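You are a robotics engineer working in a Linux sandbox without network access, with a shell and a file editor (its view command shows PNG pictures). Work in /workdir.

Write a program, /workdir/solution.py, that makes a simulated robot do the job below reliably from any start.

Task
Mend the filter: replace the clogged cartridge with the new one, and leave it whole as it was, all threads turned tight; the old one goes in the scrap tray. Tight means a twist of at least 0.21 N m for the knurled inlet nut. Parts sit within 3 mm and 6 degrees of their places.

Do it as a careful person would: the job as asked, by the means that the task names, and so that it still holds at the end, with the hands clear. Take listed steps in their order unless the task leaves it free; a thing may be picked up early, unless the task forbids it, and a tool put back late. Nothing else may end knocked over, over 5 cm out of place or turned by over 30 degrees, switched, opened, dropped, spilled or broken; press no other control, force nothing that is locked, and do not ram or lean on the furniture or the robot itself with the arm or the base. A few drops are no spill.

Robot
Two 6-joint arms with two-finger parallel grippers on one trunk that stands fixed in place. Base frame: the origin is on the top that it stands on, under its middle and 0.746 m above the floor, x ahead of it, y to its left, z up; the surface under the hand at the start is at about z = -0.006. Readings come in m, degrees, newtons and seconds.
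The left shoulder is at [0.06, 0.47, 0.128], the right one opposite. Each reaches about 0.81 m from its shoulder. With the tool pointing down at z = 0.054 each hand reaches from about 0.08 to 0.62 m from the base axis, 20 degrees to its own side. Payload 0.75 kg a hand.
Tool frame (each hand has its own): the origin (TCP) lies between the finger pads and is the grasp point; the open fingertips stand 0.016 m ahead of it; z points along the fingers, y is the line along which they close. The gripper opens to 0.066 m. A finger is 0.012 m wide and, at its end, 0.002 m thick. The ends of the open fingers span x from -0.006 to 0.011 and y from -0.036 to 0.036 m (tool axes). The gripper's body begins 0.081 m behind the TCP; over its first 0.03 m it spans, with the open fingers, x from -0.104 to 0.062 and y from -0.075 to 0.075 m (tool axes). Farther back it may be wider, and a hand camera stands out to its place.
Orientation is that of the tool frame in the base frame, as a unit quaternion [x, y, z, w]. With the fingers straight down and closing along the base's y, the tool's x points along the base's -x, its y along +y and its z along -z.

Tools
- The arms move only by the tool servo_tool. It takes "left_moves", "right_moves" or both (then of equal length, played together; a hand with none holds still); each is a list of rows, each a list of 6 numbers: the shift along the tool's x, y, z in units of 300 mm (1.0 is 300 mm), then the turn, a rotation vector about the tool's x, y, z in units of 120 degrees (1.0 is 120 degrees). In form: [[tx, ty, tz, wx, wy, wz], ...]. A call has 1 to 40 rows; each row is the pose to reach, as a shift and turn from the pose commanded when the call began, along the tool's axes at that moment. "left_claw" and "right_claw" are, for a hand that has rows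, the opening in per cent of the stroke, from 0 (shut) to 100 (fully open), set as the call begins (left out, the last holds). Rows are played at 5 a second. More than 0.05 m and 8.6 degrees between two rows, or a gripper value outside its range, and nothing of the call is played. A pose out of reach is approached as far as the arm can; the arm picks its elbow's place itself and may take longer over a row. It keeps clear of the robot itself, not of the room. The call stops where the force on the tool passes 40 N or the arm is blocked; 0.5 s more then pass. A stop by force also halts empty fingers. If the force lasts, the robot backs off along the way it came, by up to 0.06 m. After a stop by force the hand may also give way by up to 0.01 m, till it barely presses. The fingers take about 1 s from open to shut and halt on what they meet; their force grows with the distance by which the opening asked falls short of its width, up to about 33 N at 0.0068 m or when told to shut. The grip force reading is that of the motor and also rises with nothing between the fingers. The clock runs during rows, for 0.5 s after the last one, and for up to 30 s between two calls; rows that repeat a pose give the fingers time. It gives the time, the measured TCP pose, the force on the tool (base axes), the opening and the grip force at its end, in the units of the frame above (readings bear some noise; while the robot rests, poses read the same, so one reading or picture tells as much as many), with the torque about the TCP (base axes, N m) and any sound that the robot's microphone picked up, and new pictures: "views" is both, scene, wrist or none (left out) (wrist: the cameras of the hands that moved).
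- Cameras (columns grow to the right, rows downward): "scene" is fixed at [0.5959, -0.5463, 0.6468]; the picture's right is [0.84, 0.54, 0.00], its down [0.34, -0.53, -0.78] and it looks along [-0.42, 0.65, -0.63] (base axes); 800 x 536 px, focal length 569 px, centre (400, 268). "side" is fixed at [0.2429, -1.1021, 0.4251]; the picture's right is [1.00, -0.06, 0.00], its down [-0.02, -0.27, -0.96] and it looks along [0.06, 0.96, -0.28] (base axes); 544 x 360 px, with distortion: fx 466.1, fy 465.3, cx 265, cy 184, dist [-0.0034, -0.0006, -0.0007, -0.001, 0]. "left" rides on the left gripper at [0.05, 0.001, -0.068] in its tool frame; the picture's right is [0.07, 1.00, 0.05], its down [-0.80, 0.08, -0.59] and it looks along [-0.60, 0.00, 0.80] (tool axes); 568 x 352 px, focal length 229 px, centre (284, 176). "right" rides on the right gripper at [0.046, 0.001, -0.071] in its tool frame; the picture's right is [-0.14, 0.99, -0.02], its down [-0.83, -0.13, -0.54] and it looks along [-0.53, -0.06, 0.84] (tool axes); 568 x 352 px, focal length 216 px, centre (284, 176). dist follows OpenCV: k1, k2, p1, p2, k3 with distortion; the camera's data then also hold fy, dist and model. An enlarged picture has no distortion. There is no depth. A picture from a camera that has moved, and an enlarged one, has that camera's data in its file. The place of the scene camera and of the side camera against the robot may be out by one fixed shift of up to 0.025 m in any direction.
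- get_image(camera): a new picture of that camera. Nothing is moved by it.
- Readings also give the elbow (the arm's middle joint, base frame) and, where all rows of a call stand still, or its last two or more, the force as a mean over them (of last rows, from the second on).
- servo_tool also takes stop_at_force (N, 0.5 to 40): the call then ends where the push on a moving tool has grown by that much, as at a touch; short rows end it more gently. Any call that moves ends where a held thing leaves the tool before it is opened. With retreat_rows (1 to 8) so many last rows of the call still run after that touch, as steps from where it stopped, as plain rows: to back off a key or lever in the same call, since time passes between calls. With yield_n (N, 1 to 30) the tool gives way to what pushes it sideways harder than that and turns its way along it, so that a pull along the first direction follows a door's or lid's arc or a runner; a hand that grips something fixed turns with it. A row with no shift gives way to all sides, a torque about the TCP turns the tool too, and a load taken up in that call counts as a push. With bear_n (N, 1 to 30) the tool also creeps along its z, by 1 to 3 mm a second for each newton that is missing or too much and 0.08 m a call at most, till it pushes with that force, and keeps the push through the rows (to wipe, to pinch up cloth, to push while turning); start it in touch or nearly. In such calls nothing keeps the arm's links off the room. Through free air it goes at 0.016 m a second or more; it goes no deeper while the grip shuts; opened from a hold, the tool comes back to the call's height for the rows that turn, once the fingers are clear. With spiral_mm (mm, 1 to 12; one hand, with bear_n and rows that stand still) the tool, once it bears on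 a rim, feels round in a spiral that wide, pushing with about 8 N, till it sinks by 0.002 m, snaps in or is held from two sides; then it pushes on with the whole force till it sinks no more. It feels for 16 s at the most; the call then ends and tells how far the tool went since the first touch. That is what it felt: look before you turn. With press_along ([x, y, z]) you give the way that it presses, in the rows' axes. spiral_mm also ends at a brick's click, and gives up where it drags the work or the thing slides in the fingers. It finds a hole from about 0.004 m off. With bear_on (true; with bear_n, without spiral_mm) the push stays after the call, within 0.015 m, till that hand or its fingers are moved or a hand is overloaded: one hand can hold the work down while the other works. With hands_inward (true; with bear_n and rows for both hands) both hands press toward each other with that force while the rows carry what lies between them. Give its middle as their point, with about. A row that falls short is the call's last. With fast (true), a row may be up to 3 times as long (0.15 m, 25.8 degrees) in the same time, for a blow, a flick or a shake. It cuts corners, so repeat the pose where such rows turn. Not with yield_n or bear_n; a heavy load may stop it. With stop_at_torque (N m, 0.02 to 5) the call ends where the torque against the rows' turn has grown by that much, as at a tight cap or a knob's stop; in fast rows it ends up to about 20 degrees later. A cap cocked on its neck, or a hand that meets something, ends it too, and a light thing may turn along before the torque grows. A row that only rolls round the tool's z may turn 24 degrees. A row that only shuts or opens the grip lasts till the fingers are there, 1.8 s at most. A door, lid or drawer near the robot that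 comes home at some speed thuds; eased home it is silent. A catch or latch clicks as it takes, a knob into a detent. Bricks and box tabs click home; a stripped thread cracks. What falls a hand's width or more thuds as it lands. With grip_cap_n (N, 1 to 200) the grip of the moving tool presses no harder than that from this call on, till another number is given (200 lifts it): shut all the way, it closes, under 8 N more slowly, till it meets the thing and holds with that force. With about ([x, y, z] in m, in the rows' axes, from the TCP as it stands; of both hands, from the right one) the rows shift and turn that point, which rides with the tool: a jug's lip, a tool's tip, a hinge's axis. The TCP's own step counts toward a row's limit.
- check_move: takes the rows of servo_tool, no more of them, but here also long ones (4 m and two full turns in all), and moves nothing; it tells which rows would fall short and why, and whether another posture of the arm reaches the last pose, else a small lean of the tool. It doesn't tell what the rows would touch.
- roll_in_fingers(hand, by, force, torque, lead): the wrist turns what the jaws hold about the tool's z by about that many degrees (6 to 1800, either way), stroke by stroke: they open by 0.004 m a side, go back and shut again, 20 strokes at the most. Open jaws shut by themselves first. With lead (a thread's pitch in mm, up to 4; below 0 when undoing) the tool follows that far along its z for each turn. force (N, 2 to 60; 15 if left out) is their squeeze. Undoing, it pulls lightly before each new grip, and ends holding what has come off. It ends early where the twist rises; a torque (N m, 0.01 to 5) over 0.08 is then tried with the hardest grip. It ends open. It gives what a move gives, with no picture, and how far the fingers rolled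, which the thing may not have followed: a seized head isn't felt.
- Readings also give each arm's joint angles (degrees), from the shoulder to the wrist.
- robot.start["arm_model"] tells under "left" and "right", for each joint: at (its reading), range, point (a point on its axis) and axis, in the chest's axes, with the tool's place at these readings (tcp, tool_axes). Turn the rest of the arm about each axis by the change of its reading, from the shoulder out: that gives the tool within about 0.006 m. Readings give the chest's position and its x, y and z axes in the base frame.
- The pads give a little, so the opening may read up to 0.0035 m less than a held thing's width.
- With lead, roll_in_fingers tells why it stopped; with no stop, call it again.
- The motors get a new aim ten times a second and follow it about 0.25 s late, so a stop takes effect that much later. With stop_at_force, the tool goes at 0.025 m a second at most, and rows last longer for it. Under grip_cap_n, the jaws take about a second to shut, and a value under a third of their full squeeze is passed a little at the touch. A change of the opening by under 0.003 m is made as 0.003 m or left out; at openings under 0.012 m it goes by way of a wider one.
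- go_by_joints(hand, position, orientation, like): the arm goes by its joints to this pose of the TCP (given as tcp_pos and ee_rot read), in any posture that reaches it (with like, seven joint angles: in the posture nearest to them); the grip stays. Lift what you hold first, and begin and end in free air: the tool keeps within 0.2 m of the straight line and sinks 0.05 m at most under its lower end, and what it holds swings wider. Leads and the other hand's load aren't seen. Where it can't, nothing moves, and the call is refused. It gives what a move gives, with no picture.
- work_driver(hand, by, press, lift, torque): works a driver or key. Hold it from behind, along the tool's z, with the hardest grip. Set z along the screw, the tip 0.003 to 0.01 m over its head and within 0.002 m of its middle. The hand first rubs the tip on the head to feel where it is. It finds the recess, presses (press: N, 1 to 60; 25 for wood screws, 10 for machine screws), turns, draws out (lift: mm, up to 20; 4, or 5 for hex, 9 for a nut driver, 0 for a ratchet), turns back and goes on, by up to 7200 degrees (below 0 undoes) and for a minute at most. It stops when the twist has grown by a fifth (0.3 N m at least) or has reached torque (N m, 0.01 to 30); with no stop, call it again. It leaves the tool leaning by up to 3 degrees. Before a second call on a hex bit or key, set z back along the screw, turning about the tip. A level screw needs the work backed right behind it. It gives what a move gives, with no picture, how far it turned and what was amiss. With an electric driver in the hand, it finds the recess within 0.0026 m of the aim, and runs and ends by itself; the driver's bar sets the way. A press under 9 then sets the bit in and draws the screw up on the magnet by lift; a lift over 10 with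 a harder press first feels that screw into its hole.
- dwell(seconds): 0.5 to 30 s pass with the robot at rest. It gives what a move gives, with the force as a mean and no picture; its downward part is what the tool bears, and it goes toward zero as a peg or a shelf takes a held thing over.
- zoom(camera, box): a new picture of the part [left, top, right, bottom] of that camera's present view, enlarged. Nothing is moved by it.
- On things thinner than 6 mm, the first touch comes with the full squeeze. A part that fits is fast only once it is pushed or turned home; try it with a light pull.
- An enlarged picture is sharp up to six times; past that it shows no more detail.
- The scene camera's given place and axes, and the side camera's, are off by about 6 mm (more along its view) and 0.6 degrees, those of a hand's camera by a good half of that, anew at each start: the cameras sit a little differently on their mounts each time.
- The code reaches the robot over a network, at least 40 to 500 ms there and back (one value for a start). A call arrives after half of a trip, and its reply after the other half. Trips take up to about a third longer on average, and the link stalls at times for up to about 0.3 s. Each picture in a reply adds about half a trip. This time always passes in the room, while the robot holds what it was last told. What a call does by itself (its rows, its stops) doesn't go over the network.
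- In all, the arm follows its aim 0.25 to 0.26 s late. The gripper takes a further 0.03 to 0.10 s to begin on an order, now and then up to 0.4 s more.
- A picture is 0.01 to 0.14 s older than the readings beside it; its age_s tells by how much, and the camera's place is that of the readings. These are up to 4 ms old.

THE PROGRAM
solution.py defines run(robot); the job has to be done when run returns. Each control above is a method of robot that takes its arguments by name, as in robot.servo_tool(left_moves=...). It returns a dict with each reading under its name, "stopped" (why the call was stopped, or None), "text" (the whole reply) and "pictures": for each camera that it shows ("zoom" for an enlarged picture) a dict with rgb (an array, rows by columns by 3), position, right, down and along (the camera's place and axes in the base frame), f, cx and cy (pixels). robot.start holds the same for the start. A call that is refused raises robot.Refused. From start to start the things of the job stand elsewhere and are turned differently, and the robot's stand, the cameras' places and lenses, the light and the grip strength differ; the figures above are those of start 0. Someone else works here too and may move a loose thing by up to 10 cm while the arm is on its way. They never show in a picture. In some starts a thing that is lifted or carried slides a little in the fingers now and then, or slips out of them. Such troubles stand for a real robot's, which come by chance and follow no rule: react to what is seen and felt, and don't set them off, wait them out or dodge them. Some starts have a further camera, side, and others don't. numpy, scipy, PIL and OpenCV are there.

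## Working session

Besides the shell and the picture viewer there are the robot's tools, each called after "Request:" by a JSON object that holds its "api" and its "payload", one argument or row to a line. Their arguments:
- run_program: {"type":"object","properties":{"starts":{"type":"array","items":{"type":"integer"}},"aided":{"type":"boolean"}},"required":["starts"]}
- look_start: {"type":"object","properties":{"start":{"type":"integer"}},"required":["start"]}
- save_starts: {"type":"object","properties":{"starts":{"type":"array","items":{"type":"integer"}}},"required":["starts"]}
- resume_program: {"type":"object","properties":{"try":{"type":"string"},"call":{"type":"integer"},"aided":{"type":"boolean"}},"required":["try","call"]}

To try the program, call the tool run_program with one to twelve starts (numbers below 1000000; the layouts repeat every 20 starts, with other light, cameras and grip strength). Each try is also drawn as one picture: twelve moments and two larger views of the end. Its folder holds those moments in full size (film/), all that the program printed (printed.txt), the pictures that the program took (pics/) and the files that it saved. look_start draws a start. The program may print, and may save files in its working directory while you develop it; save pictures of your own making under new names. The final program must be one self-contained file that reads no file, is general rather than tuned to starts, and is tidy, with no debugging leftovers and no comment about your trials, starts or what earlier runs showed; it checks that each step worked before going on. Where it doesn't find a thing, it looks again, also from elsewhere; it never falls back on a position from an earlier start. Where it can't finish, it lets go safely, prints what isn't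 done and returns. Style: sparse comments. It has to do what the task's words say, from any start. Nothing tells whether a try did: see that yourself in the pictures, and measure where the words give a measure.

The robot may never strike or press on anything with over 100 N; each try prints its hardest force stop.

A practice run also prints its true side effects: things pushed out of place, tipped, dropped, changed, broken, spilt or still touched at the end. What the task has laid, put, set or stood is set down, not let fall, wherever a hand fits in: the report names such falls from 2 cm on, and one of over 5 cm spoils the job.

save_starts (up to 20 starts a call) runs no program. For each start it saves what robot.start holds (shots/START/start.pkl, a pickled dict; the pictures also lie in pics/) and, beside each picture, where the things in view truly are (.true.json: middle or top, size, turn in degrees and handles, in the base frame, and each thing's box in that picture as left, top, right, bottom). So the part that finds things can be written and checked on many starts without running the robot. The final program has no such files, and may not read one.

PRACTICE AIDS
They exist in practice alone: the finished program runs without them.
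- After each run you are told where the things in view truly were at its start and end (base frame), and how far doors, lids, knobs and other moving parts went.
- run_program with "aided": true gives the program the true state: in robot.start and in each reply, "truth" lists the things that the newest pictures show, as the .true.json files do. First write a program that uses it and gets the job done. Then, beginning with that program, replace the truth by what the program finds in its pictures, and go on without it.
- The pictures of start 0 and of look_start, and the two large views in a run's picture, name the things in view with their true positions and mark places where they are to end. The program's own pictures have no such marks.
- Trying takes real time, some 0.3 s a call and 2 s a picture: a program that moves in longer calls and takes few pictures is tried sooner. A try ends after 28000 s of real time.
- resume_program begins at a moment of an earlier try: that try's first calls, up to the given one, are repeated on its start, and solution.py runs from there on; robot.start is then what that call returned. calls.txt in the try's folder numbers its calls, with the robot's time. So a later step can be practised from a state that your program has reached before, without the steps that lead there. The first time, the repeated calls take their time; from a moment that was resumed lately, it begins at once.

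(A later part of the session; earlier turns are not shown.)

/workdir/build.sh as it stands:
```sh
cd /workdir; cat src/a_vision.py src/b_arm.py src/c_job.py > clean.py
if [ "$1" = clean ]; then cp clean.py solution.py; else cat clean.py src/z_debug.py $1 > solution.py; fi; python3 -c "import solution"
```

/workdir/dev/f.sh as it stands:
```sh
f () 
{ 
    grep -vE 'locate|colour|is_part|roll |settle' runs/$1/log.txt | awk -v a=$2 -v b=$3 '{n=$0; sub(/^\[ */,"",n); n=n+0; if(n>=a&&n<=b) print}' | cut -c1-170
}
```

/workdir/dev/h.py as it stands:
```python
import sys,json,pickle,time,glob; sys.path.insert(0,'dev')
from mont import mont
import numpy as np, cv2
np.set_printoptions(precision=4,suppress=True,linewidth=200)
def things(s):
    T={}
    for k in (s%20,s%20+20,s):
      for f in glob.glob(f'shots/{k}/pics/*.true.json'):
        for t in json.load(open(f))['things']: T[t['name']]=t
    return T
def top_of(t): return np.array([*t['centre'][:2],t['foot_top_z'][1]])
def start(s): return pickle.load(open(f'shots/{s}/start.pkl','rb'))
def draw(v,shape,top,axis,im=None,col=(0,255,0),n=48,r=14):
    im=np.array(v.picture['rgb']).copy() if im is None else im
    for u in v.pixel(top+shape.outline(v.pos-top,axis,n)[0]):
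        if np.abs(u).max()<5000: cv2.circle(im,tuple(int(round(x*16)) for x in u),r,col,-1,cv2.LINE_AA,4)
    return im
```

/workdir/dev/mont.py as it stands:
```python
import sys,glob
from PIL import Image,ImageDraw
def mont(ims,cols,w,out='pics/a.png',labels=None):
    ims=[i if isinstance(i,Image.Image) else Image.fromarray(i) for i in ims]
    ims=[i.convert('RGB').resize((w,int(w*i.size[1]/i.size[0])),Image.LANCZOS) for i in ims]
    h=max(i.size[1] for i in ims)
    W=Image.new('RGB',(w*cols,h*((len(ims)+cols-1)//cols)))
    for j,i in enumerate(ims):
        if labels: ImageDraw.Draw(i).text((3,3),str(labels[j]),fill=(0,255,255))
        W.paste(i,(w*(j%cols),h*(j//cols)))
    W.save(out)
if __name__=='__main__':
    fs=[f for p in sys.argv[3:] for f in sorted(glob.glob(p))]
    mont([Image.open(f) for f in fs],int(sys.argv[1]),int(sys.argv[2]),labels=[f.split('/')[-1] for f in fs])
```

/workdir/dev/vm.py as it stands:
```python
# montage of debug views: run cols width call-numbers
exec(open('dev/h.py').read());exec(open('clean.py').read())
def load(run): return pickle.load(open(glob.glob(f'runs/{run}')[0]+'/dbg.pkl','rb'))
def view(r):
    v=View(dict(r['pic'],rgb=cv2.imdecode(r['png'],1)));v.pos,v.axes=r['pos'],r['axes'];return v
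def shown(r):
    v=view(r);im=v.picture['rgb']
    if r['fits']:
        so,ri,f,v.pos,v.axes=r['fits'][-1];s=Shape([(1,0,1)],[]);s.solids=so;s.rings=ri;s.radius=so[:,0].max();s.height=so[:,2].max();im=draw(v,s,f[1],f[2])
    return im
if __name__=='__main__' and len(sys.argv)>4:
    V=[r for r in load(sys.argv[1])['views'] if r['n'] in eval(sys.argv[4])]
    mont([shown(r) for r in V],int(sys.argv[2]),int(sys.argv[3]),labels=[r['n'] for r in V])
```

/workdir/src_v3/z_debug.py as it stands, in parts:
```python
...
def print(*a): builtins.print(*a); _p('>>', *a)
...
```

```bash
cd /workdir; cp -r src src_v4; . dev/f.sh; for s in 54 55 56; do echo == $s; grep -vE 'colour|is_part' runs/021_start$s/log.txt | grep -B14 -A10 -E '>> the (right|nut caught|fingers)' | cut -c1-165; done
```

```text
== 54
[213   379]   grip clogged cartridge 0.78 [ 0.6 -0.3 -2.4] [-0.2  0. ] w 0.0411 top-foot [ -66.4 -121.2   42.8] 
[217   385]   feel True left [-1.6  0.9 13.5] F [1.2, -2.8, 10.0]
[220   389]   locate left r21 score 0.81 [150.7 -27.   24.1] d [ 0.3  0.1 -0.4] tilt [-0.5  0.9]
[220   389]  sight clogged cartridge True [150.7 -27.   24.3] 
[220   389] STEP clogged cartridge tray
[221   397]  CALIBRATE right cartridge [150.7 -27.   24.3] [   0.    0. 1000.]
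[224   404]   locate right r21 score 0.82 [160.6 -28.6  15.8] d [ 9.9 -1.6 -8.5] tilt [-5.5  0.2]
[226   408]   locate right r21 score 0.83 [155.1 -29.5  18.8] d [ 2.2 -3.1 -5.3] tilt [-3.8  0.1]
[228   412]   locate right r21 score 0.86 [153.2 -28.7  23. ] d [-0.   0.2 -0.6] tilt [-2.9  0.5]
[230   415]   locate right r21 score 0.06 [172.2 -13.8  23. ] d [18.7 16.1 -0.2] tilt [ 1.2 -0.1]
[232   419]   locate right r21 score 0.04 [173.4 -19.   23. ] d [19.9 10.9 -0.1] tilt [-0.8  1.1]
[234   422]   locate right r21 score 0.02 [142.9 -42.1  22.7] d [-10.6 -12.1  -0.4] tilt [0.8 0.5]
[236   426]   locate right r21 score 0.04 [175.6 -24.9  20.9] d [22.1  5.  -2.2] tilt [ 0.1 -0.1]
[238   429]   locate right r21 score 0.07 [164.8 -51.2  21.9] d [ 11.4 -21.3  -1.2] tilt [-0.3 -0.1]
[238   429] >> the right camera did not make out the cartridge
[238   429] STEP clogged cartridge tray
[238   429]  RECOVER clogged cartridge
[240   433]   CONFIRM clogged cartridge [150.7 -27.    0.5] 0.1
[244   447]     recognise left 0.81 m 0.00 [ 210.4 -107.1   13.8] axis [ 0. -0. -1.]
[245   447]     recognise left 0.60 m 0.00 [248.3 -41.8  11.7] axis [ 0. -0. -1.]
[248   459]     recognise left 0.81 m 0.00 [247.5 -39.6  13.1] axis [-0. -0.  1.]
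[248   459]    confirmed [247.5 -39.6  13.1] [-0. -0.  1.] TRUE []
[249   469]  CALIBRATE right cartridge [247.3 -39.6  24.4] [-22.5  -2.4 999.7]
[251   476]   locate right r21 score 0.81 [257.2 -43.5  15.8] d [ 9.9 -3.9 -8.6] tilt [-5.3  1.4]
[253   480]   locate right r21 score 0.83 [250.5 -42.9  18.6] d [ 1.  -3.3 -5.5] tilt [-4.2  0.7]
== 55
[416   607]  SET_DOWN right [ 260.  -104.    24.8]
[418   609]   grip nut 0.65 [-1.3 -0.7 -6.2] [5.3 0. ] w 0.0301 top-foot [ -80.5 -115.1   46.4] 
[423   615]   feel True left [ 0.3  0.1 10. ] F [-0.4, 1.1, 5.2]
[425   618]  plan right [ 260.3 -103.9   16.3] q [ 61.3 -56.5  90.4   0.1  56.3 -28.8] lean 0
[427   619]   locate right r16 score 0.72 [ 260.  -106.3   23. ] d [-0.4 -2.4  0.2] tilt [ 1.3 -2.4]
[427   619]  sight nut True [ 259.9 -106.4   23.6] 
[429   621]  settle [ 0.1 -0.7  2.7] rot [-0.2  0.2  0.1] calls 2
[433   626]  feel False left [0.  1.2 1. ] F [1.6, 2.4, 3.1]
[436   630]  grip nut 0.62 [-0.3 -0.3 -5.6] [-0.  0.] w 0.0301 top-foot [ -80.2 -115.9   43.7] 
[436   630]  THREAD_ON right
[438   635]   grip nut 0.66 [ 1.4 -0.2 -6.5] [-0.  0.] w 0.0301 top-foot [ -1.2  -5.1 169. ] 
[445   642]   settle [0.1 0.5 6.8] rot [ 0.5 -0.6  0. ] calls 7
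[449   647]   feel True left [-4.2 -5.  11. ] F [-3.2, -5.0, -3.8]
[450   647]   grip nut 0.68 [-1.   0.2 -8.4] [-0.  0.] w 0.0301 top-foot [ -4.9  -2.5 158.3] 
[450   647]   >> the nut caught on its way down
[452   649]   grip nut 0.66 [-0.8 -0.2 -8.6] [-0.  0.] w 0.0301 top-foot [ -4.7  -2.6 169.7] 
[454   652]   grip nut 0.67 [-1.  -0.1 -8.3] [-0.  0.] w 0.0301 top-foot [ -1.5  -0.1 168.3] 
[458   656]   settle [-0.1  0.6  0.4] rot [-0.1 -0.  -0.1] calls 4
[461   660]   feel True left [ 1.   1.9 10.7] F [-7.4, -12.1, 6.4]
[462   660]   grip nut 0.65 [-2.8 -0.  -8.7] [-0. -0.] w 0.0301 top-foot [  0.9   2.  156.7] 
[462   660]   SCREW_ON right
[463   663]    roll 100 False [ -0.5   0.6 146.7] q 89.4 F [-2.5, -3.6, 7.6] Tz 0.0 w 0.0301 33.1
[471   675]    roll 179 False [  0.4   0.3 149.3] q 89.4 F [12.7, 20.5, 1.2] Tz 0.07 w 0.0301 32.3
[477   685]    roll 180 False [  0.2   0.2 148.9] q 89.2 F [4.5, 9.0, -7.2] Tz 0.06 w 0.0301 33.3
[483   695]    roll 180 False [ -0.5   1.  145.9] q 89.6 F [-0.4, -2.2, 1.7] Tz 0.02 w 0.0301 32.8
== 56
[187   367]  grip clogged cartridge 0.77 [-0.8  0.2 -4.7] [-7.7  0. ] w 0.0416 top-foot [  0.7  -2.6 169.2] 
[187   367]  BIN left
[189   372]   tray_in left [ 142.  -122.     5.3] None
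[189   372]   SET_DOWN left [ 142. -122.   28.]
[191   376]    grip clogged cartridge 0.81 [-0.6 -0.  -4.7] [-7.7  0. ] w 0.0416 top-foot [-110.8 -125.7   59.2] 
[196   384]    feel True left [-0.5 -1.  12. ] F [1.3, -7.3, 10.9]
[199   388]   locate left r21 score 0.85 [ 145.5 -122.2   28.3] d [3.9 0.8 0.3] tilt [-0.5  0.3]
[199   388]  sight clogged cartridge True [ 145.5 -122.3   28.2] 
[199   388] STEP new cartridge filter
[199   388]  plan left [349.9  24.4  21.9] q [-56.8 -36.9  54.3  -0.3  72.3  83.3] lean 0
[201   394]   locate left r21 score 0.81 [349.3  23.2  23.8] d [-0.6 -1.2 -0.6] tilt [-0.3 -0.2]
[201   394]  sight new cartridge True [349.5  23.4  24.1] 
[203   397]  settle [-0.5 -0.5  1.6] rot [0.4 0.3 0. ] calls 2
[207   403]  feel True left [ 8.8 -7.9 11.8] F [-0.5, 0.8, -1.3]
[210   410] >> the fingers found no room beside the new cartridge
[210   410] STEP new cartridge filter
[210   410]  RECOVER new cartridge
[212   414]   CONFIRM new cartridge [349.5  23.4   1.8] 0.1
[215   419]     recognise left 0.84 m 0.00 [354.6  17.   12. ] axis [ 0. -0. -1.]
[218   430]     recognise left 0.84 m 0.00 [355.3  18.1  13.3] axis [0. 0. 1.]
[218   430]    confirmed [355.3  18.1  13.3] [0. 0. 1.] TRUE []
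[218   430]  plan left [355.4  18.2  22.1] q [-56.7 -34.9  50.6  -0.2  74.2 153.3] lean 0
[220   436]   locate left r21 score 0.80 [354.6  17.1  24. ] d [-0.8 -1.1 -0.6] tilt [-0.1 -0.2]
[220   436]  sight new cartridge True [354.7  17.   24.3] 
[222   439]  settle [ 0.1 -0.4  4.2] rot [-0.  -0.1 -0. ] calls 2
```

```bash
cd /workdir; . dev/f.sh; f 021_start46 1 600 | awk '/slipped/{p=1} p' | head -60; tail -22 runs/021_start57/log.txt | cut -c1-150
```

```text
[157   347] >> the shell slipped out of the fingers
[157   347] STEP shell aside
[157   347]  RECOVER shell
[159   352]   CONFIRM shell [254.7  -3.7  -9.5] 0.1
[162   356]     recognise left 0.63 m 0.00 [374.  -24.5  15. ] axis [ 0.5 -0.9  0. ]
[165   373]     recognise left 0.66 m 0.00 [372.5 -21.2  15.6] axis [ 0.5 -0.8  0. ]
[165   373]    confirmed [372.5 -21.2  15.6] [ 0.5 -0.8  0. ] TRUE []
[166   384]  CALIBRATE right shell [393.9 -55.3  16.8] [ 532.  -846.1   32.1]
[185   425]   solve 8 [394.6 -70.7  18.7] k 0.9923 [-0.   0.4 -0.5 -1.4  1.7  1.8] [-4.   1.9 -1.6] res [0.4 0.1 0.1 0.3 0.2 0.2 0.2 0.1]
[185   425]  spot [252.  -8.  71.] bare 60.73799 inland 0.131
[185   425]  plan right [378.7 -45.3  23.7] q [ 39.2 -39.2  68.1  45.2  64.   75.3] lean 40
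[187   429]  sight shell True [393.6 -69.9  18.4] 
[195   444]  feel True left [ 2.1 -0.2  7.2] F [-1.6, -2.0, 3.7]
[199   449]  grip shell 0.26 [-31.4  -0.   -6. ] [-43.9  -0. ] w 0.0523 top-foot [ 258.3 -161.4   46.9] 
[199   449]  SET_DOWN right [252.  -8.  71.]
[201   458]   grip shell 0.27 [-31.4  -0.   -6. ] [-43.9  -0. ] w 0.0523 top-foot [115.4 -98.4 100.3] 
[206   468]   feel True left [ 2.2  6.3 13.4] F [0.4, 0.2, 1.3]
[209   471]  sight shell False [254.4  -2.4  72.7] 
[209   471] STEP shell aside
[209   471]  RECOVER shell
[211   477]   CONFIRM shell [254.4  -1.2  -9.5] 0.1
[215   491]     recognise left 0.63 m 0.00 [252.1   8.2  29.8] axis [ 0. -0.  1.]
[218   507]     recognise left 0.54 m 0.00 [253.5   8.3  30.6] axis [-0. -0.  1.]
[218   507]    confirmed [253.5   8.3  30.6] [-0. -0.  1.] TRUE []
[218   507]  spot [256.  -4.  71.] bare 59.96279 inland 0.126
[218   507]  plan left [253.1   8.   50.8] q [-67.8 -44.9  63.1   1.4  72.1   1.8] lean 1
[220   516]  sight shell True [252.1   9.1  69.6] 
[227   529]  feel False left [ 1.2  2.3 -2.9] F [0.1, 1.3, 1.8]
[231   534]  grip shell 0.57 [ -1.3   0.4 -19.3] [0.3 0. ] w 0.0531 top-foot [118.7 -78.9  94.3] 
[231   534]  SET_DOWN left [256.  -4.  71.]
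[233   537]   grip shell 0.56 [ -1.3   0.5 -19. ] [0.3 0. ] w 0.0531 top-foot [120.6 -92.7  95.8] 
[238   546]   feel True left [ 0.8 -3.3  9.3] F [-0.6, 1.4, 8.6]
[241   550]  sight shell True [256.9  -8.   68.5] 
[243   555] sight carbon cartridge True [135.5  91.3 105.7] 
[243   555] STEP carbon cartridge aside
[243   555]  spot [276.  268.   13.3] bare 64.0 inland 0.064
[243   555]  plan left [135.7  90.9 103.5] q [-78.7 -69.4  91.1   0.   68.3   1.3] lean 0
[245   557]  sight carbon cartridge True [135.2  91.4 105.4] 
[252   570]  feel False left [ 0.4 -0.5 -1.5] F [-0.4, -0.9, 2.6]
[255   575]  grip carbon cartridge 0.61 [ 2.1  0.1 -4.2] [ 0. -0.] w 0.0421 top-foot [  0.3  -0.4 166.9] 
[255   575]  SET_DOWN left [276.  268.   13.3]
[257   580]   grip carbon cartridge 0.68 [ 1.9 -0.1 -4. ] [ 0. -0.] w 0.0421 top-foot [141.6 179.   44.2] 
[266   596]   feel True left [ 0.5 -1.1  9.5] F [0.2, -0.2, 11.4]
[269   599]  sight carbon cartridge True [277.5 267.1  11.5] 
[271   605] sight clogged cartridge True [136.   91.6  83.1] 
[271   605] STEP clogged cartridge tray
[271   605]  spot [  80.  -112.    13.3] bare 51.1504 inland 0.232
[271   605]  plan left [135.7  90.9  80.7] q [-78.6 -72.2 100.1  -0.2  54.    1.5] lean 8
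[273   608]  sight clogged cartridge True [135.9  91.6  83. ] 
[284   626]  feel False left [-0.6 -1.3  1.7] F [-0.6, -1.0, 3.2]
[288   634]  grip clogged cartridge 0.76 [ 1.6 -0.   0.1] [-8.2 -0. ] w 0.0421 top-foot [  1.9   0.4 168.4] 
[288   634]  SET_DOWN left [  80.  -112.    13.3]
[290   640]   grip clogged cartridge 0.77 [1.6 0.2 0.2] [-8.2 -0. ] w 0.0418 top-foot [ -55.6 -198.8   36.3] 
[294   648]   feel True left [-0.1 -3.6  9.8] F [0.4, -1.7, 11.7]
[297   651]  sight clogged cartridge True [  79.8 -116.1   11.6] 
[297   651] STEP clogged cartridge tray
[298   661]  plan right [  79.8 -116.1    9.1] q [ 86.8 -65.2 106.2   0.   49.  -83.2] lean 0
[300   669]  sight clogged cartridge True [  78.7 -121.1   12.1] 
[308   682]  feel False left [ 0.5 -0.9 -0.3] F [0.5, 0.7, 2.7]
[311   686]  grip clogged cartridge 0.74 [ 0.2 -0.3 -3.4] [0.2 0. ] w 0.0422 top-foot [ -54.6 -215.2   39.8] 
[424   824]    roll 179 False [ -0.6  -1.2 153. ] q 44.3 F [1.0, -6.6, 1.3] Tz 0.02 w 0.0302 33.0
[428   834]    roll 180 False [ -0.2  -0.5 152.6] q 44.5 F [0.1, -3.6, -2.5] Tz 0.08 w 0.0302 32.5
[432   844]    roll 180 False [ -0.1  -0.6 152. ] q 44.6 F [1.5, -4.8, -0.3] Tz 0.02 w 0.0302 32.9
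[438   878]    roll 180 False [ -0.1  -0.3 151.2] q 44.6 F [0.9, -4.5, -1.2] Tz 0.06 w 0.0302 33.3
[444   912]    roll 180 False [ -0.2  -0.8 150.7] q 44.3 F [0.7, -6.8, -1.3] Tz 0.09 w 0.0302 32.9
[450   946]    roll 179 False [ -0.1  -0.9 150.3] q 44.1 F [2.7, -5.7, -0.6] Tz 0.08 w 0.0302 32.7
[456   980]    roll 179 False [ -0.3  -1.  150.1] q 44.2 F [1.0, -7.0, -0.3] Tz 0.05 w 0.0302 33.0
[464  1017]    roll 179 False [  0.1  -0.  148.2] q 44.6 F [0.6, -6.3, -4.7] Tz 0.08 w 0.0302 33.4
[471  1053]    roll 180 False [  0.7  -0.1 145.8] q 44.9 F [1.3, 2.0, -0.3] Tz 0.05 w 0.0302 32.8
[477  1086]    roll 180 False [  0.6   0.3 145. ] q 44.8 F [1.0, -0.2, 0.2] Tz 0.07 w 0.0302 33.0
[485  1102]       ! ['stopped in row 17 (left hand): the torque grew by the amount asked; the commanded pose is now the measured one']
[485  1102]    roll 179 True [ -0.3  -0.8 145.1] q -111.7 F [1.2, -3.1, 0.6] Tz -0.06 w 0.0302 33.7
[486  1104]    roll 1 False [ -0.3  -0.8 145.2] q -111.7 F [0.4, -1.2, 0.2] Tz 0.12 w 0.0302 32.5
[487  1105]    roll 1 False [ -0.3  -0.8 145.1] q -111.7 F [0.0, -0.9, -1.1] Tz 0.25 w 0.0302 32.8
[488  1106]    roll 1 False [ -0.3  -0.7 145.1] q -111.1 F [-0.3, -3.9, 2.7] Tz 0.27 w 0.0302 33.2
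[489  1107]    roll 1 False [ -0.3  -0.8 145.1] q -110.5 F [-0.2, -3.0, 0.8] Tz 0.34 w 0.0302 33.2
[490  1108]    roll 1 False [ -0.3  -0.7 145.1] q -109.9 F [-1.0, 0.8, -1.2] Tz 0.46 w 0.0302 32.8
[493  1112]   locate left r16 score 0.65 [146.9  83.  152.5] d [-0.8 -0.8  0.7] tilt [-1.1 -1.6]
[493  1112]   is_part True 0.65 cov [0.66, 0.55] m 0.82 axis [-0. -0.  1.]
[493  1112]  sight nut True [147.2  83.4 151.5] 
[493  1112] >> The filter is mended; the nut took 0.41 N m.
[495  1120] cpu 43 pictures 74
```

```bash
cd /workdir; cat > /tmp/a.py <<'E'
exec(open('dev/vm.py').read().split("if __name__")[0])
D=load('021_start56')
for n,sd,a,r in D['calls']:
    if 200<=n<=210: print(n,len(a[sd+'_moves']),r[sd+'_tcp_pos'],r[sd+'_contact_force'],r[sd+'_ft_torque'],r[sd+'_gripper_width'],r[sd+'_joint angles'])
E
python3 /tmp/a.py; sed -n 204,208p runs/021_start56/calls.txt | cut -c1-120
cat > solution.py <<'E'
def run(robot):
    for c in ('scene','side','left','right'):
        try: robot.get_image(camera=c)
        except Exception as e: print(e)
E
```

```text
200 23 [0.3483, 0.0324, 0.0631] [0.4, -1.0, 2.5] [0.1, 0.16, 0.04] 0.0596 [56.8, 39.8, 0.0, 61.4, -0.4, 81.2, -77.5]
202 2 [0.3469, 0.0292, 0.0452] [-0.6, 1.3, 2.3] [0.05, -0.03, -0.02] 0.0596 [57.1, 40.9, 0.0, 62.7, -0.4, 78.4, -77.2]
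203 2 [0.3457, 0.0307, 0.0421] [4.7, -7.9, -1.2] [0.1, 0.0, 0.01] 0.0596 [57.0, 40.9, 0.0, 63.3, -0.2, 78.1, -77.2]
204 3 [0.3459, 0.0324, 0.0339] [4.9, -9.4, -1.1] [0.13, 0.05, -0.02] 0.0596 [56.9, 40.9, 0.0, 65.0, -0.2, 76.1, -77.2]
205 3 [0.345, 0.032, 0.0277] [1.0, -0.6, 2.4] [0.12, 0.08, 0.0] 0.0596 [57.0, 40.9, 0.0, 66.3, -0.1, 74.4, -77.1]
206 3 [0.3505, 0.0268, 0.0283] [-3.9, 7.4, 0.1] [-0.07, 0.01, 0.01] 0.0596 [57.0, 41.3, 0.0, 65.3, -0.7, 73.4, -77.4]
207 2 [0.3549, 0.0233, 0.0314] [-0.5, 0.8, -1.3] [0.1, 0.14, 0.0] 0.0596 [57.0, 41.4, 0.0, 64.7, -1.3, 72.9, -77.4]
208 2 [0.359, 0.0214, 0.0393] [0.1, -1.2, -4.6] [-0.15, 0.0, 0.01] 0.0596 [57.0, 41.4, 0.0, 63.0, -1.9, 74.1, -77.5]
209 16 [0.38, -0.0045, 0.0461] [-6.0, 9.7, -1.3] [-0.11, -0.12, 0.04] 0.0596 [56.8, 48.8, 0.0, 47.8, -2.2, 80.7, -78.1]
210 3 [0.3813, -0.0059, 0.0788] [0.5, -0.7, -4.3] [-0.14, -0.09, 0.03] 0.0596 [56.7, 48.0, 0.0, 43.2, -2.1, 85.5, -78.3]
204 398.6 s servo_tool
205 400.1 s servo_tool
206 401.5 s servo_tool
207 402.8 s servo_tool
208 404.0 s servo_tool
```

Request:
{"api": "resume_program", "payload": {
  "try": "021_start56",
  "call": 206
}}

```text
start 56: the program ran to its end; ended at 404 s after 4 calls; force stops 0; side effects: the hand isn't clear of sf sediment; picture: runs/022_start56/film.png
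truly, at the start (base frame, m): new cartridge middle [0.342, 0.025, 0.011], turned 155.0 degrees; filter shell middle [0.243, 0.009, 0.08], turned -97.0 degrees; knurled inlet nut middle [0.243, 0.009, 0.134], turned 97.0 degrees; scrap top [0.134, -0.119, 0.003], turned -54.0 degrees; leaflet middle [0.51, -0.025, 0.124], turned -90.0 degrees; scrap tray middle [0.134, -0.119, 0.01], turned -54.0 degrees
truly, at the end (base frame, m): mineral cartridge middle [0.243, 0.009, 0.058], turned -97.0 degrees; new cartridge middle [0.342, 0.025, 0.011], turned 155.0 degrees; carbon cartridge middle [0.297, 0.141, 0.011], turned -77.0 degrees; filter shell middle [0.077, 0.135, 0.04], turned -116.0 degrees; knurled inlet nut middle [0.196, 0.142, 0.012], turned -137.0 degrees; clogged cartridge middle [0.139, -0.121, 0.015], turned -106.0 degrees; scrap top [0.138, -0.118, 0.003], turned -54.0 degrees; leaflet middle [0.51, -0.025, 0.124], turned -90.0 degrees; scrap tray middle [0.138, -0.118, 0.01], turned -54.0 degrees
```

```bash
cd /workdir; sh build.sh; ls runs/022_start56/pics runs/022_start56/film
```

```text
runs/022_start56/film:
00_0s.png
01_22s.png
02_52s.png
03_76s.png
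04_106s.png
05_133s.png
06_167s.png
07_198s.png
08_249s.png
09_293s.png
10_363s.png
11_404s.png

runs/022_start56/pics:
244_scene.json
244_scene.png
245_side.json
245_side.png
246_left.json
246_left.png
247_right.json
247_right.png
```

View /workdir/runs/022_start56/film.png

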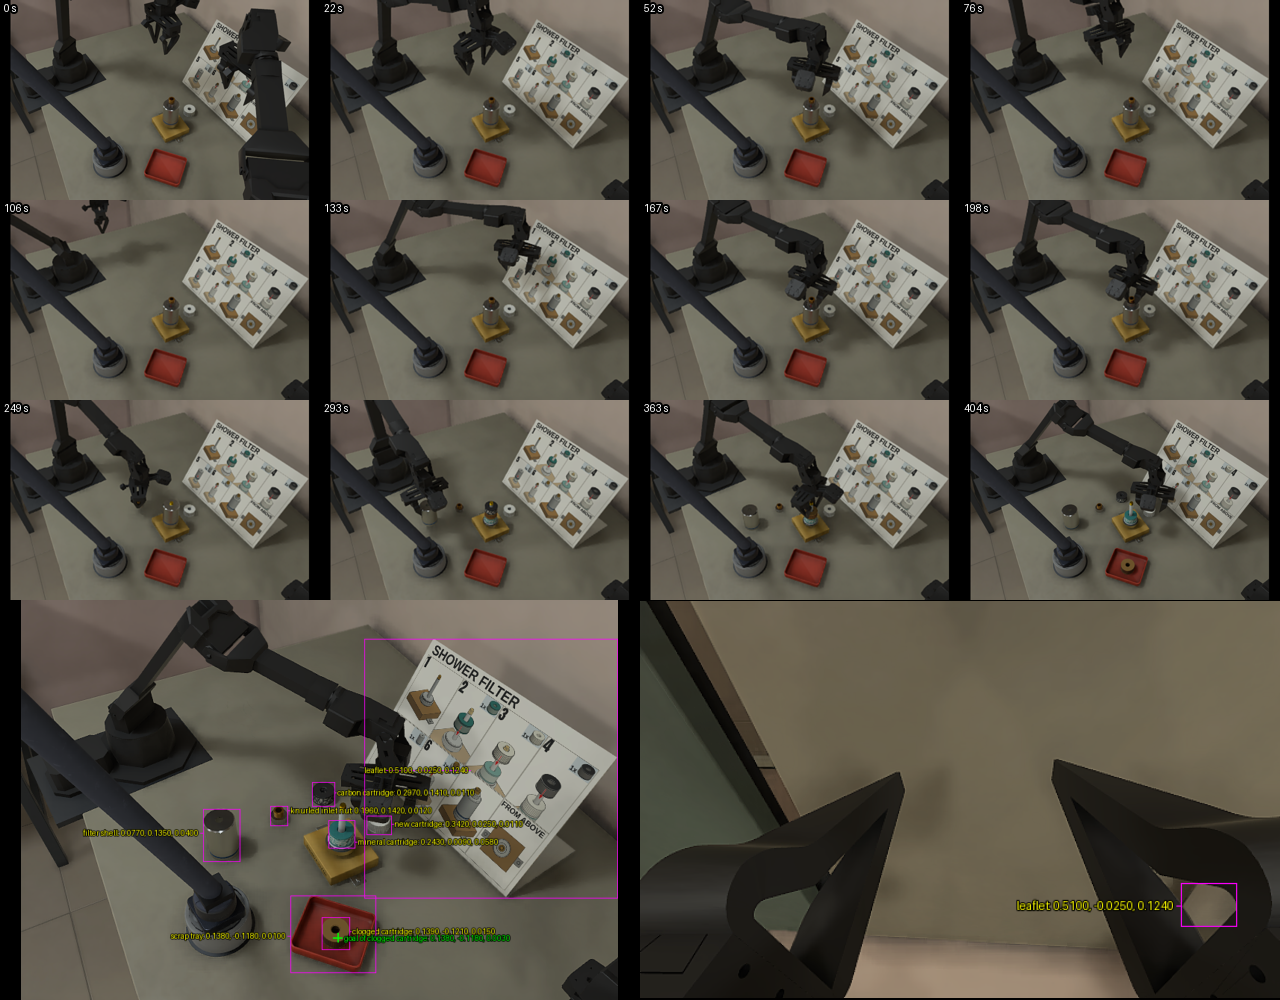

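```bash
cd /workdir; cat dev/tr.py; cat dev/h.py
```

```text
# trace of calls: run start a b
exec(open('dev/dyn2.py').read().split("if __name__=='__main__':\n    rows=[]")[0])
run=sys.argv[1];s=int(run.split('start')[1])%20;a,b=int(sys.argv[2]),int(sys.argv[3]);np.set_printoptions(precision=1,suppress=True,linewidth=200,formatter={'float':lambda x:f'{x:5.1f}'})
p0=None
for x in series(run,s):
    if a<=x['n']<=b:
        p,ax=x['A'].pose(x['q']);p0=p if p0 is None else p0
        print(x['n'],f"{len(x['c'])-1:2d}",'cut' if x['cut'] else '   ',f"w {x['w']*1e3:.0f} q5 {x['q'][5]/DEG:4.0f}",(p-p0)*1e3,'cmd',(x['A'].pose(x['c'][-1])[0]-p0)*1e3,'F',x['F'],'e',(x['c'][-1]-x['q'])[:5]/DEG,'ax',ax[:2,2]/DEG)
import sys,json,pickle,time,glob; sys.path.insert(0,'dev')
from mont import mont
import numpy as np, cv2
np.set_printoptions(precision=4,suppress=True,linewidth=200)
def things(s):
    T={}
    for k in (s%20,s%20+20,s):
      for f in glob.glob(f'shots/{k}/pics/*.true.json'):
        for t in json.load(open(f))['things']: T[t['name']]=t
    return T
def top_of(t): return np.array([*t['centre'][:2],t['foot_top_z'][1]])
def start(s): return pickle.load(open(f'shots/{s}/start.pkl','rb'))
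def draw(v,shape,top,axis,im=None,col=(0,255,0),n=48,r=14):
    im=np.array(v.picture['rgb']).copy() if im is None else im
    for u in v.pixel(top+shape.outline(v.pos-top,axis,n)[0]):
        if np.abs(u).max()<5000: cv2.circle(im,tuple(int(round(x*16)) for x in u),r,col,-1,cv2.LINE_AA,4)
    return im
```

```bash
cd /workdir; python3 dev/tr.py 021_start56 190 210; echo; python3 dev/tr.py 021_start55 436 472; sed -n 1,40p dev/dyn2.py
```

```text
190 15     w 42 q5   -8 [  0.0   0.0   0.0] cmd [ 12.3 -28.9  19.1] F [ -2.1  10.6  -0.7] e [  0.7   9.5 -21.7   0.4   8.9] ax [  1.4  -5.1]
192  2     w 42 q5   -8 [ -0.9   4.9  -7.5] cmd [ 12.0 -28.9  28.3] F [  1.9 -14.3  -0.9] e [  0.6   9.5 -24.7   0.4  10.8] ax [  1.4  -4.6]
193  5     w 42 q5   -8 [  1.5  -1.4 -22.0] cmd [ 14.5 -31.7  -0.7] F [ -1.2  10.5  -0.3] e [  0.7   9.7 -22.6   0.4   9.5] ax [  1.3  -4.7]
194  3     w 42 q5   -8 [  1.5  -2.6 -31.1] cmd [ 14.6 -32.2 -12.0] F [ -1.2   5.9   1.0] e [  0.7  10.0 -23.0   0.5  10.2] ax [  1.2  -4.8]
195  3     w 42 q5   -9 [  2.1  -5.0 -33.1] cmd [ 14.8 -33.8 -20.8] F [  0.0  -5.0  12.2] e [  0.7  11.2 -24.0   0.4  11.0] ax [  1.5  -5.8]
196  2     w 42 q5   -9 [  2.2  -5.1 -33.1] cmd [ 14.3 -34.8 -18.2] F [  1.3  -7.3  10.9] e [  0.6  11.0 -24.1   0.3  11.0] ax [  1.6  -5.9]
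197  2     w 60 q5   -9 [ -1.3  -5.3 -34.0] cmd [ 14.3 -34.8 -18.2] F [ -0.1  -3.8   4.8] e [  0.9  11.1 -24.5   0.5  11.4] ax [  1.4  -6.0]
198  4     w 60 q5   -9 [ -0.5  -6.2   9.6] cmd [ 10.5 -31.6  47.0] F [ -0.1  -0.5  -3.1] e [  0.6   6.7 -19.6   0.4   8.2] ax [  1.4  -6.6]
200 23     w 60 q5   77 [208.5 142.2   9.4] cmd [224.6  91.7  29.4] F [  0.4  -1.0   2.5] e [ -1.3  13.5 -29.0  -0.3  13.1] ax [ -0.9   2.2]
202  2     w 60 q5   77 [207.1 139.0  -8.5] cmd [221.1  88.4  12.4] F [ -0.6   1.3   2.3] e [ -1.4  11.8 -26.2  -0.5  11.9] ax [ -0.8   1.9]
203  2     w 60 q5   77 [205.9 140.5 -11.6] cmd [222.8  89.9  21.7] F [  4.7  -7.9  -1.2] e [ -1.2   9.8 -24.8  -0.4  10.9] ax [ -1.3   2.1]
204  3     w 60 q5   77 [206.1 142.2 -19.8] cmd [223.4  89.9  13.8] F [  4.9  -9.4  -1.1] e [ -1.3   9.6 -24.4  -0.4  10.8] ax [ -1.0   1.7]
205  3     w 60 q5   77 [205.2 141.8 -26.0] cmd [220.9  89.9  -6.4] F [  1.0  -0.6   2.4] e [ -1.4  11.2 -24.8  -0.3  11.4] ax [ -0.8   1.3]
206  3     w 60 q5   77 [210.7 136.6 -25.4] cmd [228.6  82.5  -2.7] F [ -3.9   7.4   0.1] e [ -1.4  11.8 -26.6  -0.1  12.0] ax [  0.5   0.3]
207  2     w 60 q5   77 [215.1 133.1 -22.3] cmd [232.7  78.4   6.2] F [ -0.5   0.8  -1.3] e [ -1.4  11.2 -26.4  -0.3  11.6] ax [  1.6  -0.2]
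208  2     w 60 q5   78 [219.2 131.2 -14.4] cmd [236.1  76.5  24.8] F [  0.1  -1.2  -4.6] e [ -1.4  10.3 -26.7  -0.3  11.6] ax [  2.4  -0.2]
209 16     w 60 q5   78 [240.2 105.3  -7.6] cmd [247.0  70.3  14.1] F [ -6.0   9.7  -1.3] e [ -1.1  10.9 -25.0  -0.6  11.3] ax [  3.3  -1.0]
210  3     w 60 q5   78 [241.5 103.9  25.1] cmd [244.8  74.2  63.0] F [  0.5  -0.7  -4.3] e [ -1.2   7.0 -20.5  -0.2   8.7] ax [  3.6  -1.6]

437 22     w 30 q5  -42 [  0.0   0.0   0.0] cmd [ -7.9 -20.7  47.8] F [ -7.0 -12.1  -5.1] e [ -0.4  -9.9   8.9  -0.0  -2.0] ax [  0.5  -0.4]
439  2     w 30 q5  -44 [  0.3   2.5 -10.8] cmd [-10.3 -17.2  37.1] F [ -6.4 -11.1  -4.9] e [  0.0 -10.5  10.1  -0.2  -2.4] ax [ -0.3  -0.9]
440  2     w 30 q5  -43 [  0.4   2.8  -9.7] cmd [ -9.1 -16.8  38.9] F [ -6.9 -10.7  -3.2] e [  0.1 -10.6  10.2  -0.7  -2.7] ax [ -0.2  -0.8]
441  2     w 30 q5  -43 [  3.4   7.3   2.7] cmd [ -7.5 -13.4  68.9] F [  1.2   1.9  -2.9] e [  0.0 -12.0   9.4  -0.4  -2.6] ax [  1.6   1.4]
442  2     w 30 q5  -43 [ -0.8   2.2 -11.7] cmd [-13.1 -19.3  23.1] F [  0.7   0.6   8.7] e [ -0.0 -10.0  11.8   0.0  -2.6] ax [ -0.2  -1.3]
443  2     w 30 q5  -43 [  0.5   3.8 -10.3] cmd [ -8.6 -17.5  48.5] F [  3.1   4.5   0.0] e [ -0.3 -11.4   9.7  -0.0  -2.5] ax [  0.1  -0.4]
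444  2     w 30 q5  -44 [  5.2   8.3 -11.7] cmd [ -5.1 -11.5  38.7] F [  3.6   6.0   2.3] e [ -0.1 -10.4   9.6  -0.1  -2.2] ax [  0.9   0.9]
445  2     w 30 q5  -43 [  1.3   5.7  -1.6] cmd [-10.3 -16.3  62.1] F [  0.1  -0.9  -3.4] e [ -0.1 -11.8   9.5  -0.1  -2.1] ax [  1.0   0.5]
446  3     w 30 q5  -43 [ -0.8   3.9  -5.9] cmd [-11.2 -19.0  47.7] F [  4.5   7.0   0.6] e [ -0.3 -11.3  10.4   0.0  -2.3] ax [  0.3  -0.2]
447  4     w 30 q5  -43 [ -1.4   3.6 -12.9] cmd [-10.9 -18.4  40.5] F [  3.7   7.8   1.4] e [ -0.3 -11.0   9.9  -0.1  -2.4] ax [ -0.0  -0.4]
448  4     w 30 q5  -43 [ -1.6   3.3 -13.1] cmd [ -9.9 -18.3  33.2] F [  5.3  10.0   9.4] e [ -0.3  -9.7   8.7  -0.4  -1.7] ax [  0.4   0.3]
449  2     w 30 q5  -43 [ -3.1   0.1 -12.7] cmd [-12.9 -20.6  43.5] F [ -3.2  -5.0  -3.8] e [ -0.1 -10.4   8.1  -0.2  -1.6] ax [ -0.2  -0.6]
451  4     w 30 q5  -43 [ -3.2   0.4  -1.3] cmd [-12.6 -20.5  45.9] F [ -6.9 -12.0  -4.8] e [ -0.2  -9.7   8.6  -0.2  -1.4] ax [ -0.2  -0.6]
453  7     w 30 q5  -13 [ -0.3   2.9  -2.4] cmd [ -8.7 -18.2  45.6] F [ -3.7  -6.4  -0.6] e [ -0.3 -10.8  10.6  -0.3  -2.9] ax [  0.1  -0.3]
455  2     w 30 q5  -14 [ -0.9  -0.1  -6.7] cmd [-10.2 -23.5  53.5] F [  8.6  14.6   2.2] e [ -0.3 -11.5   9.4  -0.2  -2.0] ax [ -0.0  -0.9]
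456  2     w 30 q5  -13 [  0.4   0.9  -7.2] cmd [ -9.5 -21.7  53.7] F [  5.3   9.2   1.1] e [ -0.2 -11.2   8.7  -0.2  -1.7] ax [  0.1  -0.1]
457  2     w 30 q5  -14 [  1.6   0.4  -7.2] cmd [-10.2 -20.6  53.1] F [  1.4   2.7  -1.8] e [  0.0 -11.2   8.9  -0.3  -2.0] ax [  0.4  -0.1]
458  2     w 30 q5  -13 [  0.6   2.0  -9.8] cmd [-11.2 -19.5  51.4] F [  8.6  15.4   3.3] e [ -0.0 -11.4   8.9  -0.1  -2.0] ax [  0.5  -0.1]
459  3     w 30 q5  -13 [  0.4   1.4 -13.2] cmd [ -9.2 -20.3  43.5] F [  7.4  14.6   5.8] e [ -0.3 -10.1   7.3  -0.0  -0.9] ax [  0.8   0.6]
460  5     w 30 q5  -13 [  1.6   3.2 -14.8] cmd [ -8.3 -18.4  10.2] F [  1.1   1.7  19.2] e [ -0.2  -7.2   8.2  -0.3  -0.9] ax [  1.2   1.8]
461  2     w 30 q5  -13 [  1.6   3.2 -14.7] cmd [ -7.3 -16.7  20.9] F [ -7.4 -12.1   6.4] e [ -0.2  -8.6   8.6  -0.2  -2.0] ax [  1.1   1.6]
463  7     w 30 q5   86 [  1.0   4.2 -15.9] cmd [ -7.3 -16.7  20.5] F [ -2.5  -3.6   7.6] e [ -0.3  -8.5   8.4  -0.1  -1.7] ax [  1.2   1.7]
464  2     w 48 q5   87 [  1.3   4.3 -24.8] cmd [ -7.3 -16.7  20.5] F [ -4.8  -5.9  -0.8] e [ -0.2  -9.4   8.4  -0.3  -1.7] ax [  0.6   1.0]
465  9     w 49 q5  -92 [ -7.6   8.3 -25.8] cmd [ -7.3 -16.7  20.5] F [  1.6   7.6   9.6] e [ -1.1  -8.9   7.3  -0.6  -1.0] ax [  0.3   1.2]
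466  2     w 48 q5  -93 [  3.9   5.3 -11.3] cmd [ -6.0 -14.9  36.5] F [ -7.7 -12.0  -4.2] e [  0.1  -9.8   8.8  -0.8  -1.7] ax [  0.4   1.0]
467  2     w 48 q5  -92 [  0.0   0.1 -12.5] cmd [-11.8 -22.1  47.7] F [  8.6  14.3   2.1] e [  0.0 -10.8   8.1  -0.4  -1.0] ax [  0.3  -0.8]
468  2     w 48 q5  -93 [  3.3   7.5 -12.1] cmd [ -6.3 -10.7  35.5] F [ -5.0 -11.8  -2.6] e [ -0.1  -9.9   9.0  -0.1  -2.3] ax [  1.1   0.9]
469  2     w 48 q5  -92 [ -0.0   2.8 -13.1] cmd [-11.5 -20.3  47.4] F [  7.4  12.3   1.9] e [ -0.1 -10.8   8.1  -0.2  -0.8] ax [  0.2  -0.2]
470  2     w 30 q5  -93 [  1.1   4.8 -13.1] cmd [-11.5 -20.3  47.4] F [ -2.0  -3.8 -12.1] e [ -0.1 -10.9   8.3  -0.2  -0.2] ax [  0.6   0.3]
471 12     w 30 q5   86 [  2.0   4.0 -13.2] cmd [-11.5 -20.3  46.6] F [ 12.7  20.5   1.2] e [  0.0 -10.9   8.4  -0.3  -0.4] ax [  0.4   0.4]
472  2     w 48 q5   87 [ -0.3   0.4 -11.4] cmd [-11.5 -20.3  46.6] F [ -2.2  -4.4  -2.7] e [  0.0 -11.1   9.0  -0.3  -2.1] ax [ -0.2  -0.7]
exec(open('dev/dyn.py').read().split("if __name__")[0])
def series(run,s):
    r=R();r.start=start(s);arms={k:Arm(r,k) for k in('left','right')};out=[];seg={'left':0,'right':0}
    for n,sd,a,rep in load(run)['calls']:
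        A=arms[sd];rows=np.array([[0.]*6]+a[sd+'_moves']);p,F=A.command;before=A.read
        P,FF=p+rows[:,:3]@F.T*.3,F@rot(rows[:,3:]*120*DEG);c=A.joints(P,FF)
        A.note(rep);cut=bool(rep['stopped']) or 'out of reach' in rep['text']
        out.append(dict(n=n,sd=sd,seg=seg[sd],cut=cut,q=A.read,q0=before,c=c,a=a,rep=rep,w=A.width,F=np.array(rep[sd+'_contact_force']),J=jac(A,A.read),A=A))
        if cut: A.command=A.pose(A.read);seg[sd]+=1
        else: A.command=(P[-1],FF[-1])
    return out
def last_run(c):
    # signed length of the final monotone stretch of the command
    d=np.diff(c);tot=0
    for x in d[::-1]:
        if abs(x)<.02*DEG: continue
        if tot*x<0: break
        tot+=x
    return tot
if __name__=='__main__':
    rows=[]
    for s in (11,12,7,9):
        S=[x for x in series(f'015_start{s}',s) if x['sd']=='left' and not x['cut'] and 'stop_at_torque' not in x['a']]
        seg=np.bincount([x['seg'] for x in S]).argmax()
        row=[]
        for j in (0,1,2,4):
            T=[x for x in S if x['seg']==seg and x['rep']['left_grip_force']<10 and abs(last_run(x['c'][:,j]))>0]
            row.append(sc([np.clip((x['q']-x['q0'])[j]/DEG,-1.5,1.5) if len(x['c'])<6 else 2*np.sign(last_run(x['c'][:,j])) for x in T],[(x['c'][-1]-x['q'])[j]/DEG for x in T],[int(last_run(x['c'][:,j])>0) for x in T],f'j{j}',H=200))
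        rows.append(row)
    show(rows)
```

Request:
{"api": "save_starts", "payload": {
  "starts": [40,41,42,43,44,45,46,47,48,49,50,51,52,53,54,55,56,57,58,59]
}}

```text
shots/40: start.pkl, pics/000_scene.true.json, pics/000_right.true.json, pics/000_left.true.json, pics/000_side.true.json
shots/41: start.pkl, pics/000_scene.true.json, pics/000_right.true.json, pics/000_left.true.json, pics/000_side.true.json
shots/42: start.pkl, pics/000_scene.true.json, pics/000_right.true.json, pics/000_left.true.json, pics/000_side.true.json
shots/43: start.pkl, pics/000_scene.true.json, pics/000_right.true.json, pics/000_left.true.json, pics/000_side.true.json
shots/44: start.pkl, pics/000_scene.true.json, pics/000_right.true.json, pics/000_left.true.json, pics/000_side.true.json
shots/45: start.pkl, pics/000_scene.true.json, pics/000_right.true.json, pics/000_left.true.json, pics/000_side.true.json
shots/46: start.pkl, pics/000_scene.true.json, pics/000_right.true.json, pics/000_left.true.json, pics/000_side.true.json
shots/47: start.pkl, pics/000_scene.true.json, pics/000_right.true.json, pics/000_left.true.json, pics/000_side.true.json
shots/48: start.pkl, pics/000_scene.true.json, pics/000_right.true.json, pics/000_left.true.json, pics/000_side.true.json
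shots/49: start.pkl, pics/000_scene.true.json, pics/000_right.true.json, pics/000_left.true.json, pics/000_side.true.json
shots/50: start.pkl, pics/000_scene.true.json, pics/000_right.true.json, pics/000_left.true.json, pics/000_side.true.json
shots/51: start.pkl, pics/000_scene.true.json, pics/000_right.true.json, pics/000_left.true.json, pics/000_side.true.json
shots/52: start.pkl, pics/000_scene.true.json, pics/000_right.true.json, pics/000_left.true.json, pics/000_side.true.json
shots/53: start.pkl, pics/000_scene.true.json, pics/000_right.true.json, pics/000_left.true.json, pics/000_side.true.json
shots/54: start.pkl, pics/000_scene.true.json, pics/000_right.true.json, pics/000_left.true.json, pics/000_side.true.json
shots/55: start.pkl, pics/000_scene.true.json, pics/000_right.true.json, pics/000_left.true.json, pics/000_side.true.json
shots/56: start.pkl, pics/000_scene.true.json, pics/000_right.true.json, pics/000_left.true.json, pics/000_side.true.json
shots/57: start.pkl, pics/000_scene.true.json, pics/000_right.true.json, pics/000_left.true.json, pics/000_side.true.json
shots/58: start.pkl, pics/000_scene.true.json, pics/000_right.true.json, pics/000_left.true.json, pics/000_side.true.json
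shots/59: start.pkl, pics/000_scene.true.json, pics/000_right.true.json, pics/000_left.true.json, pics/000_side.true.json
```

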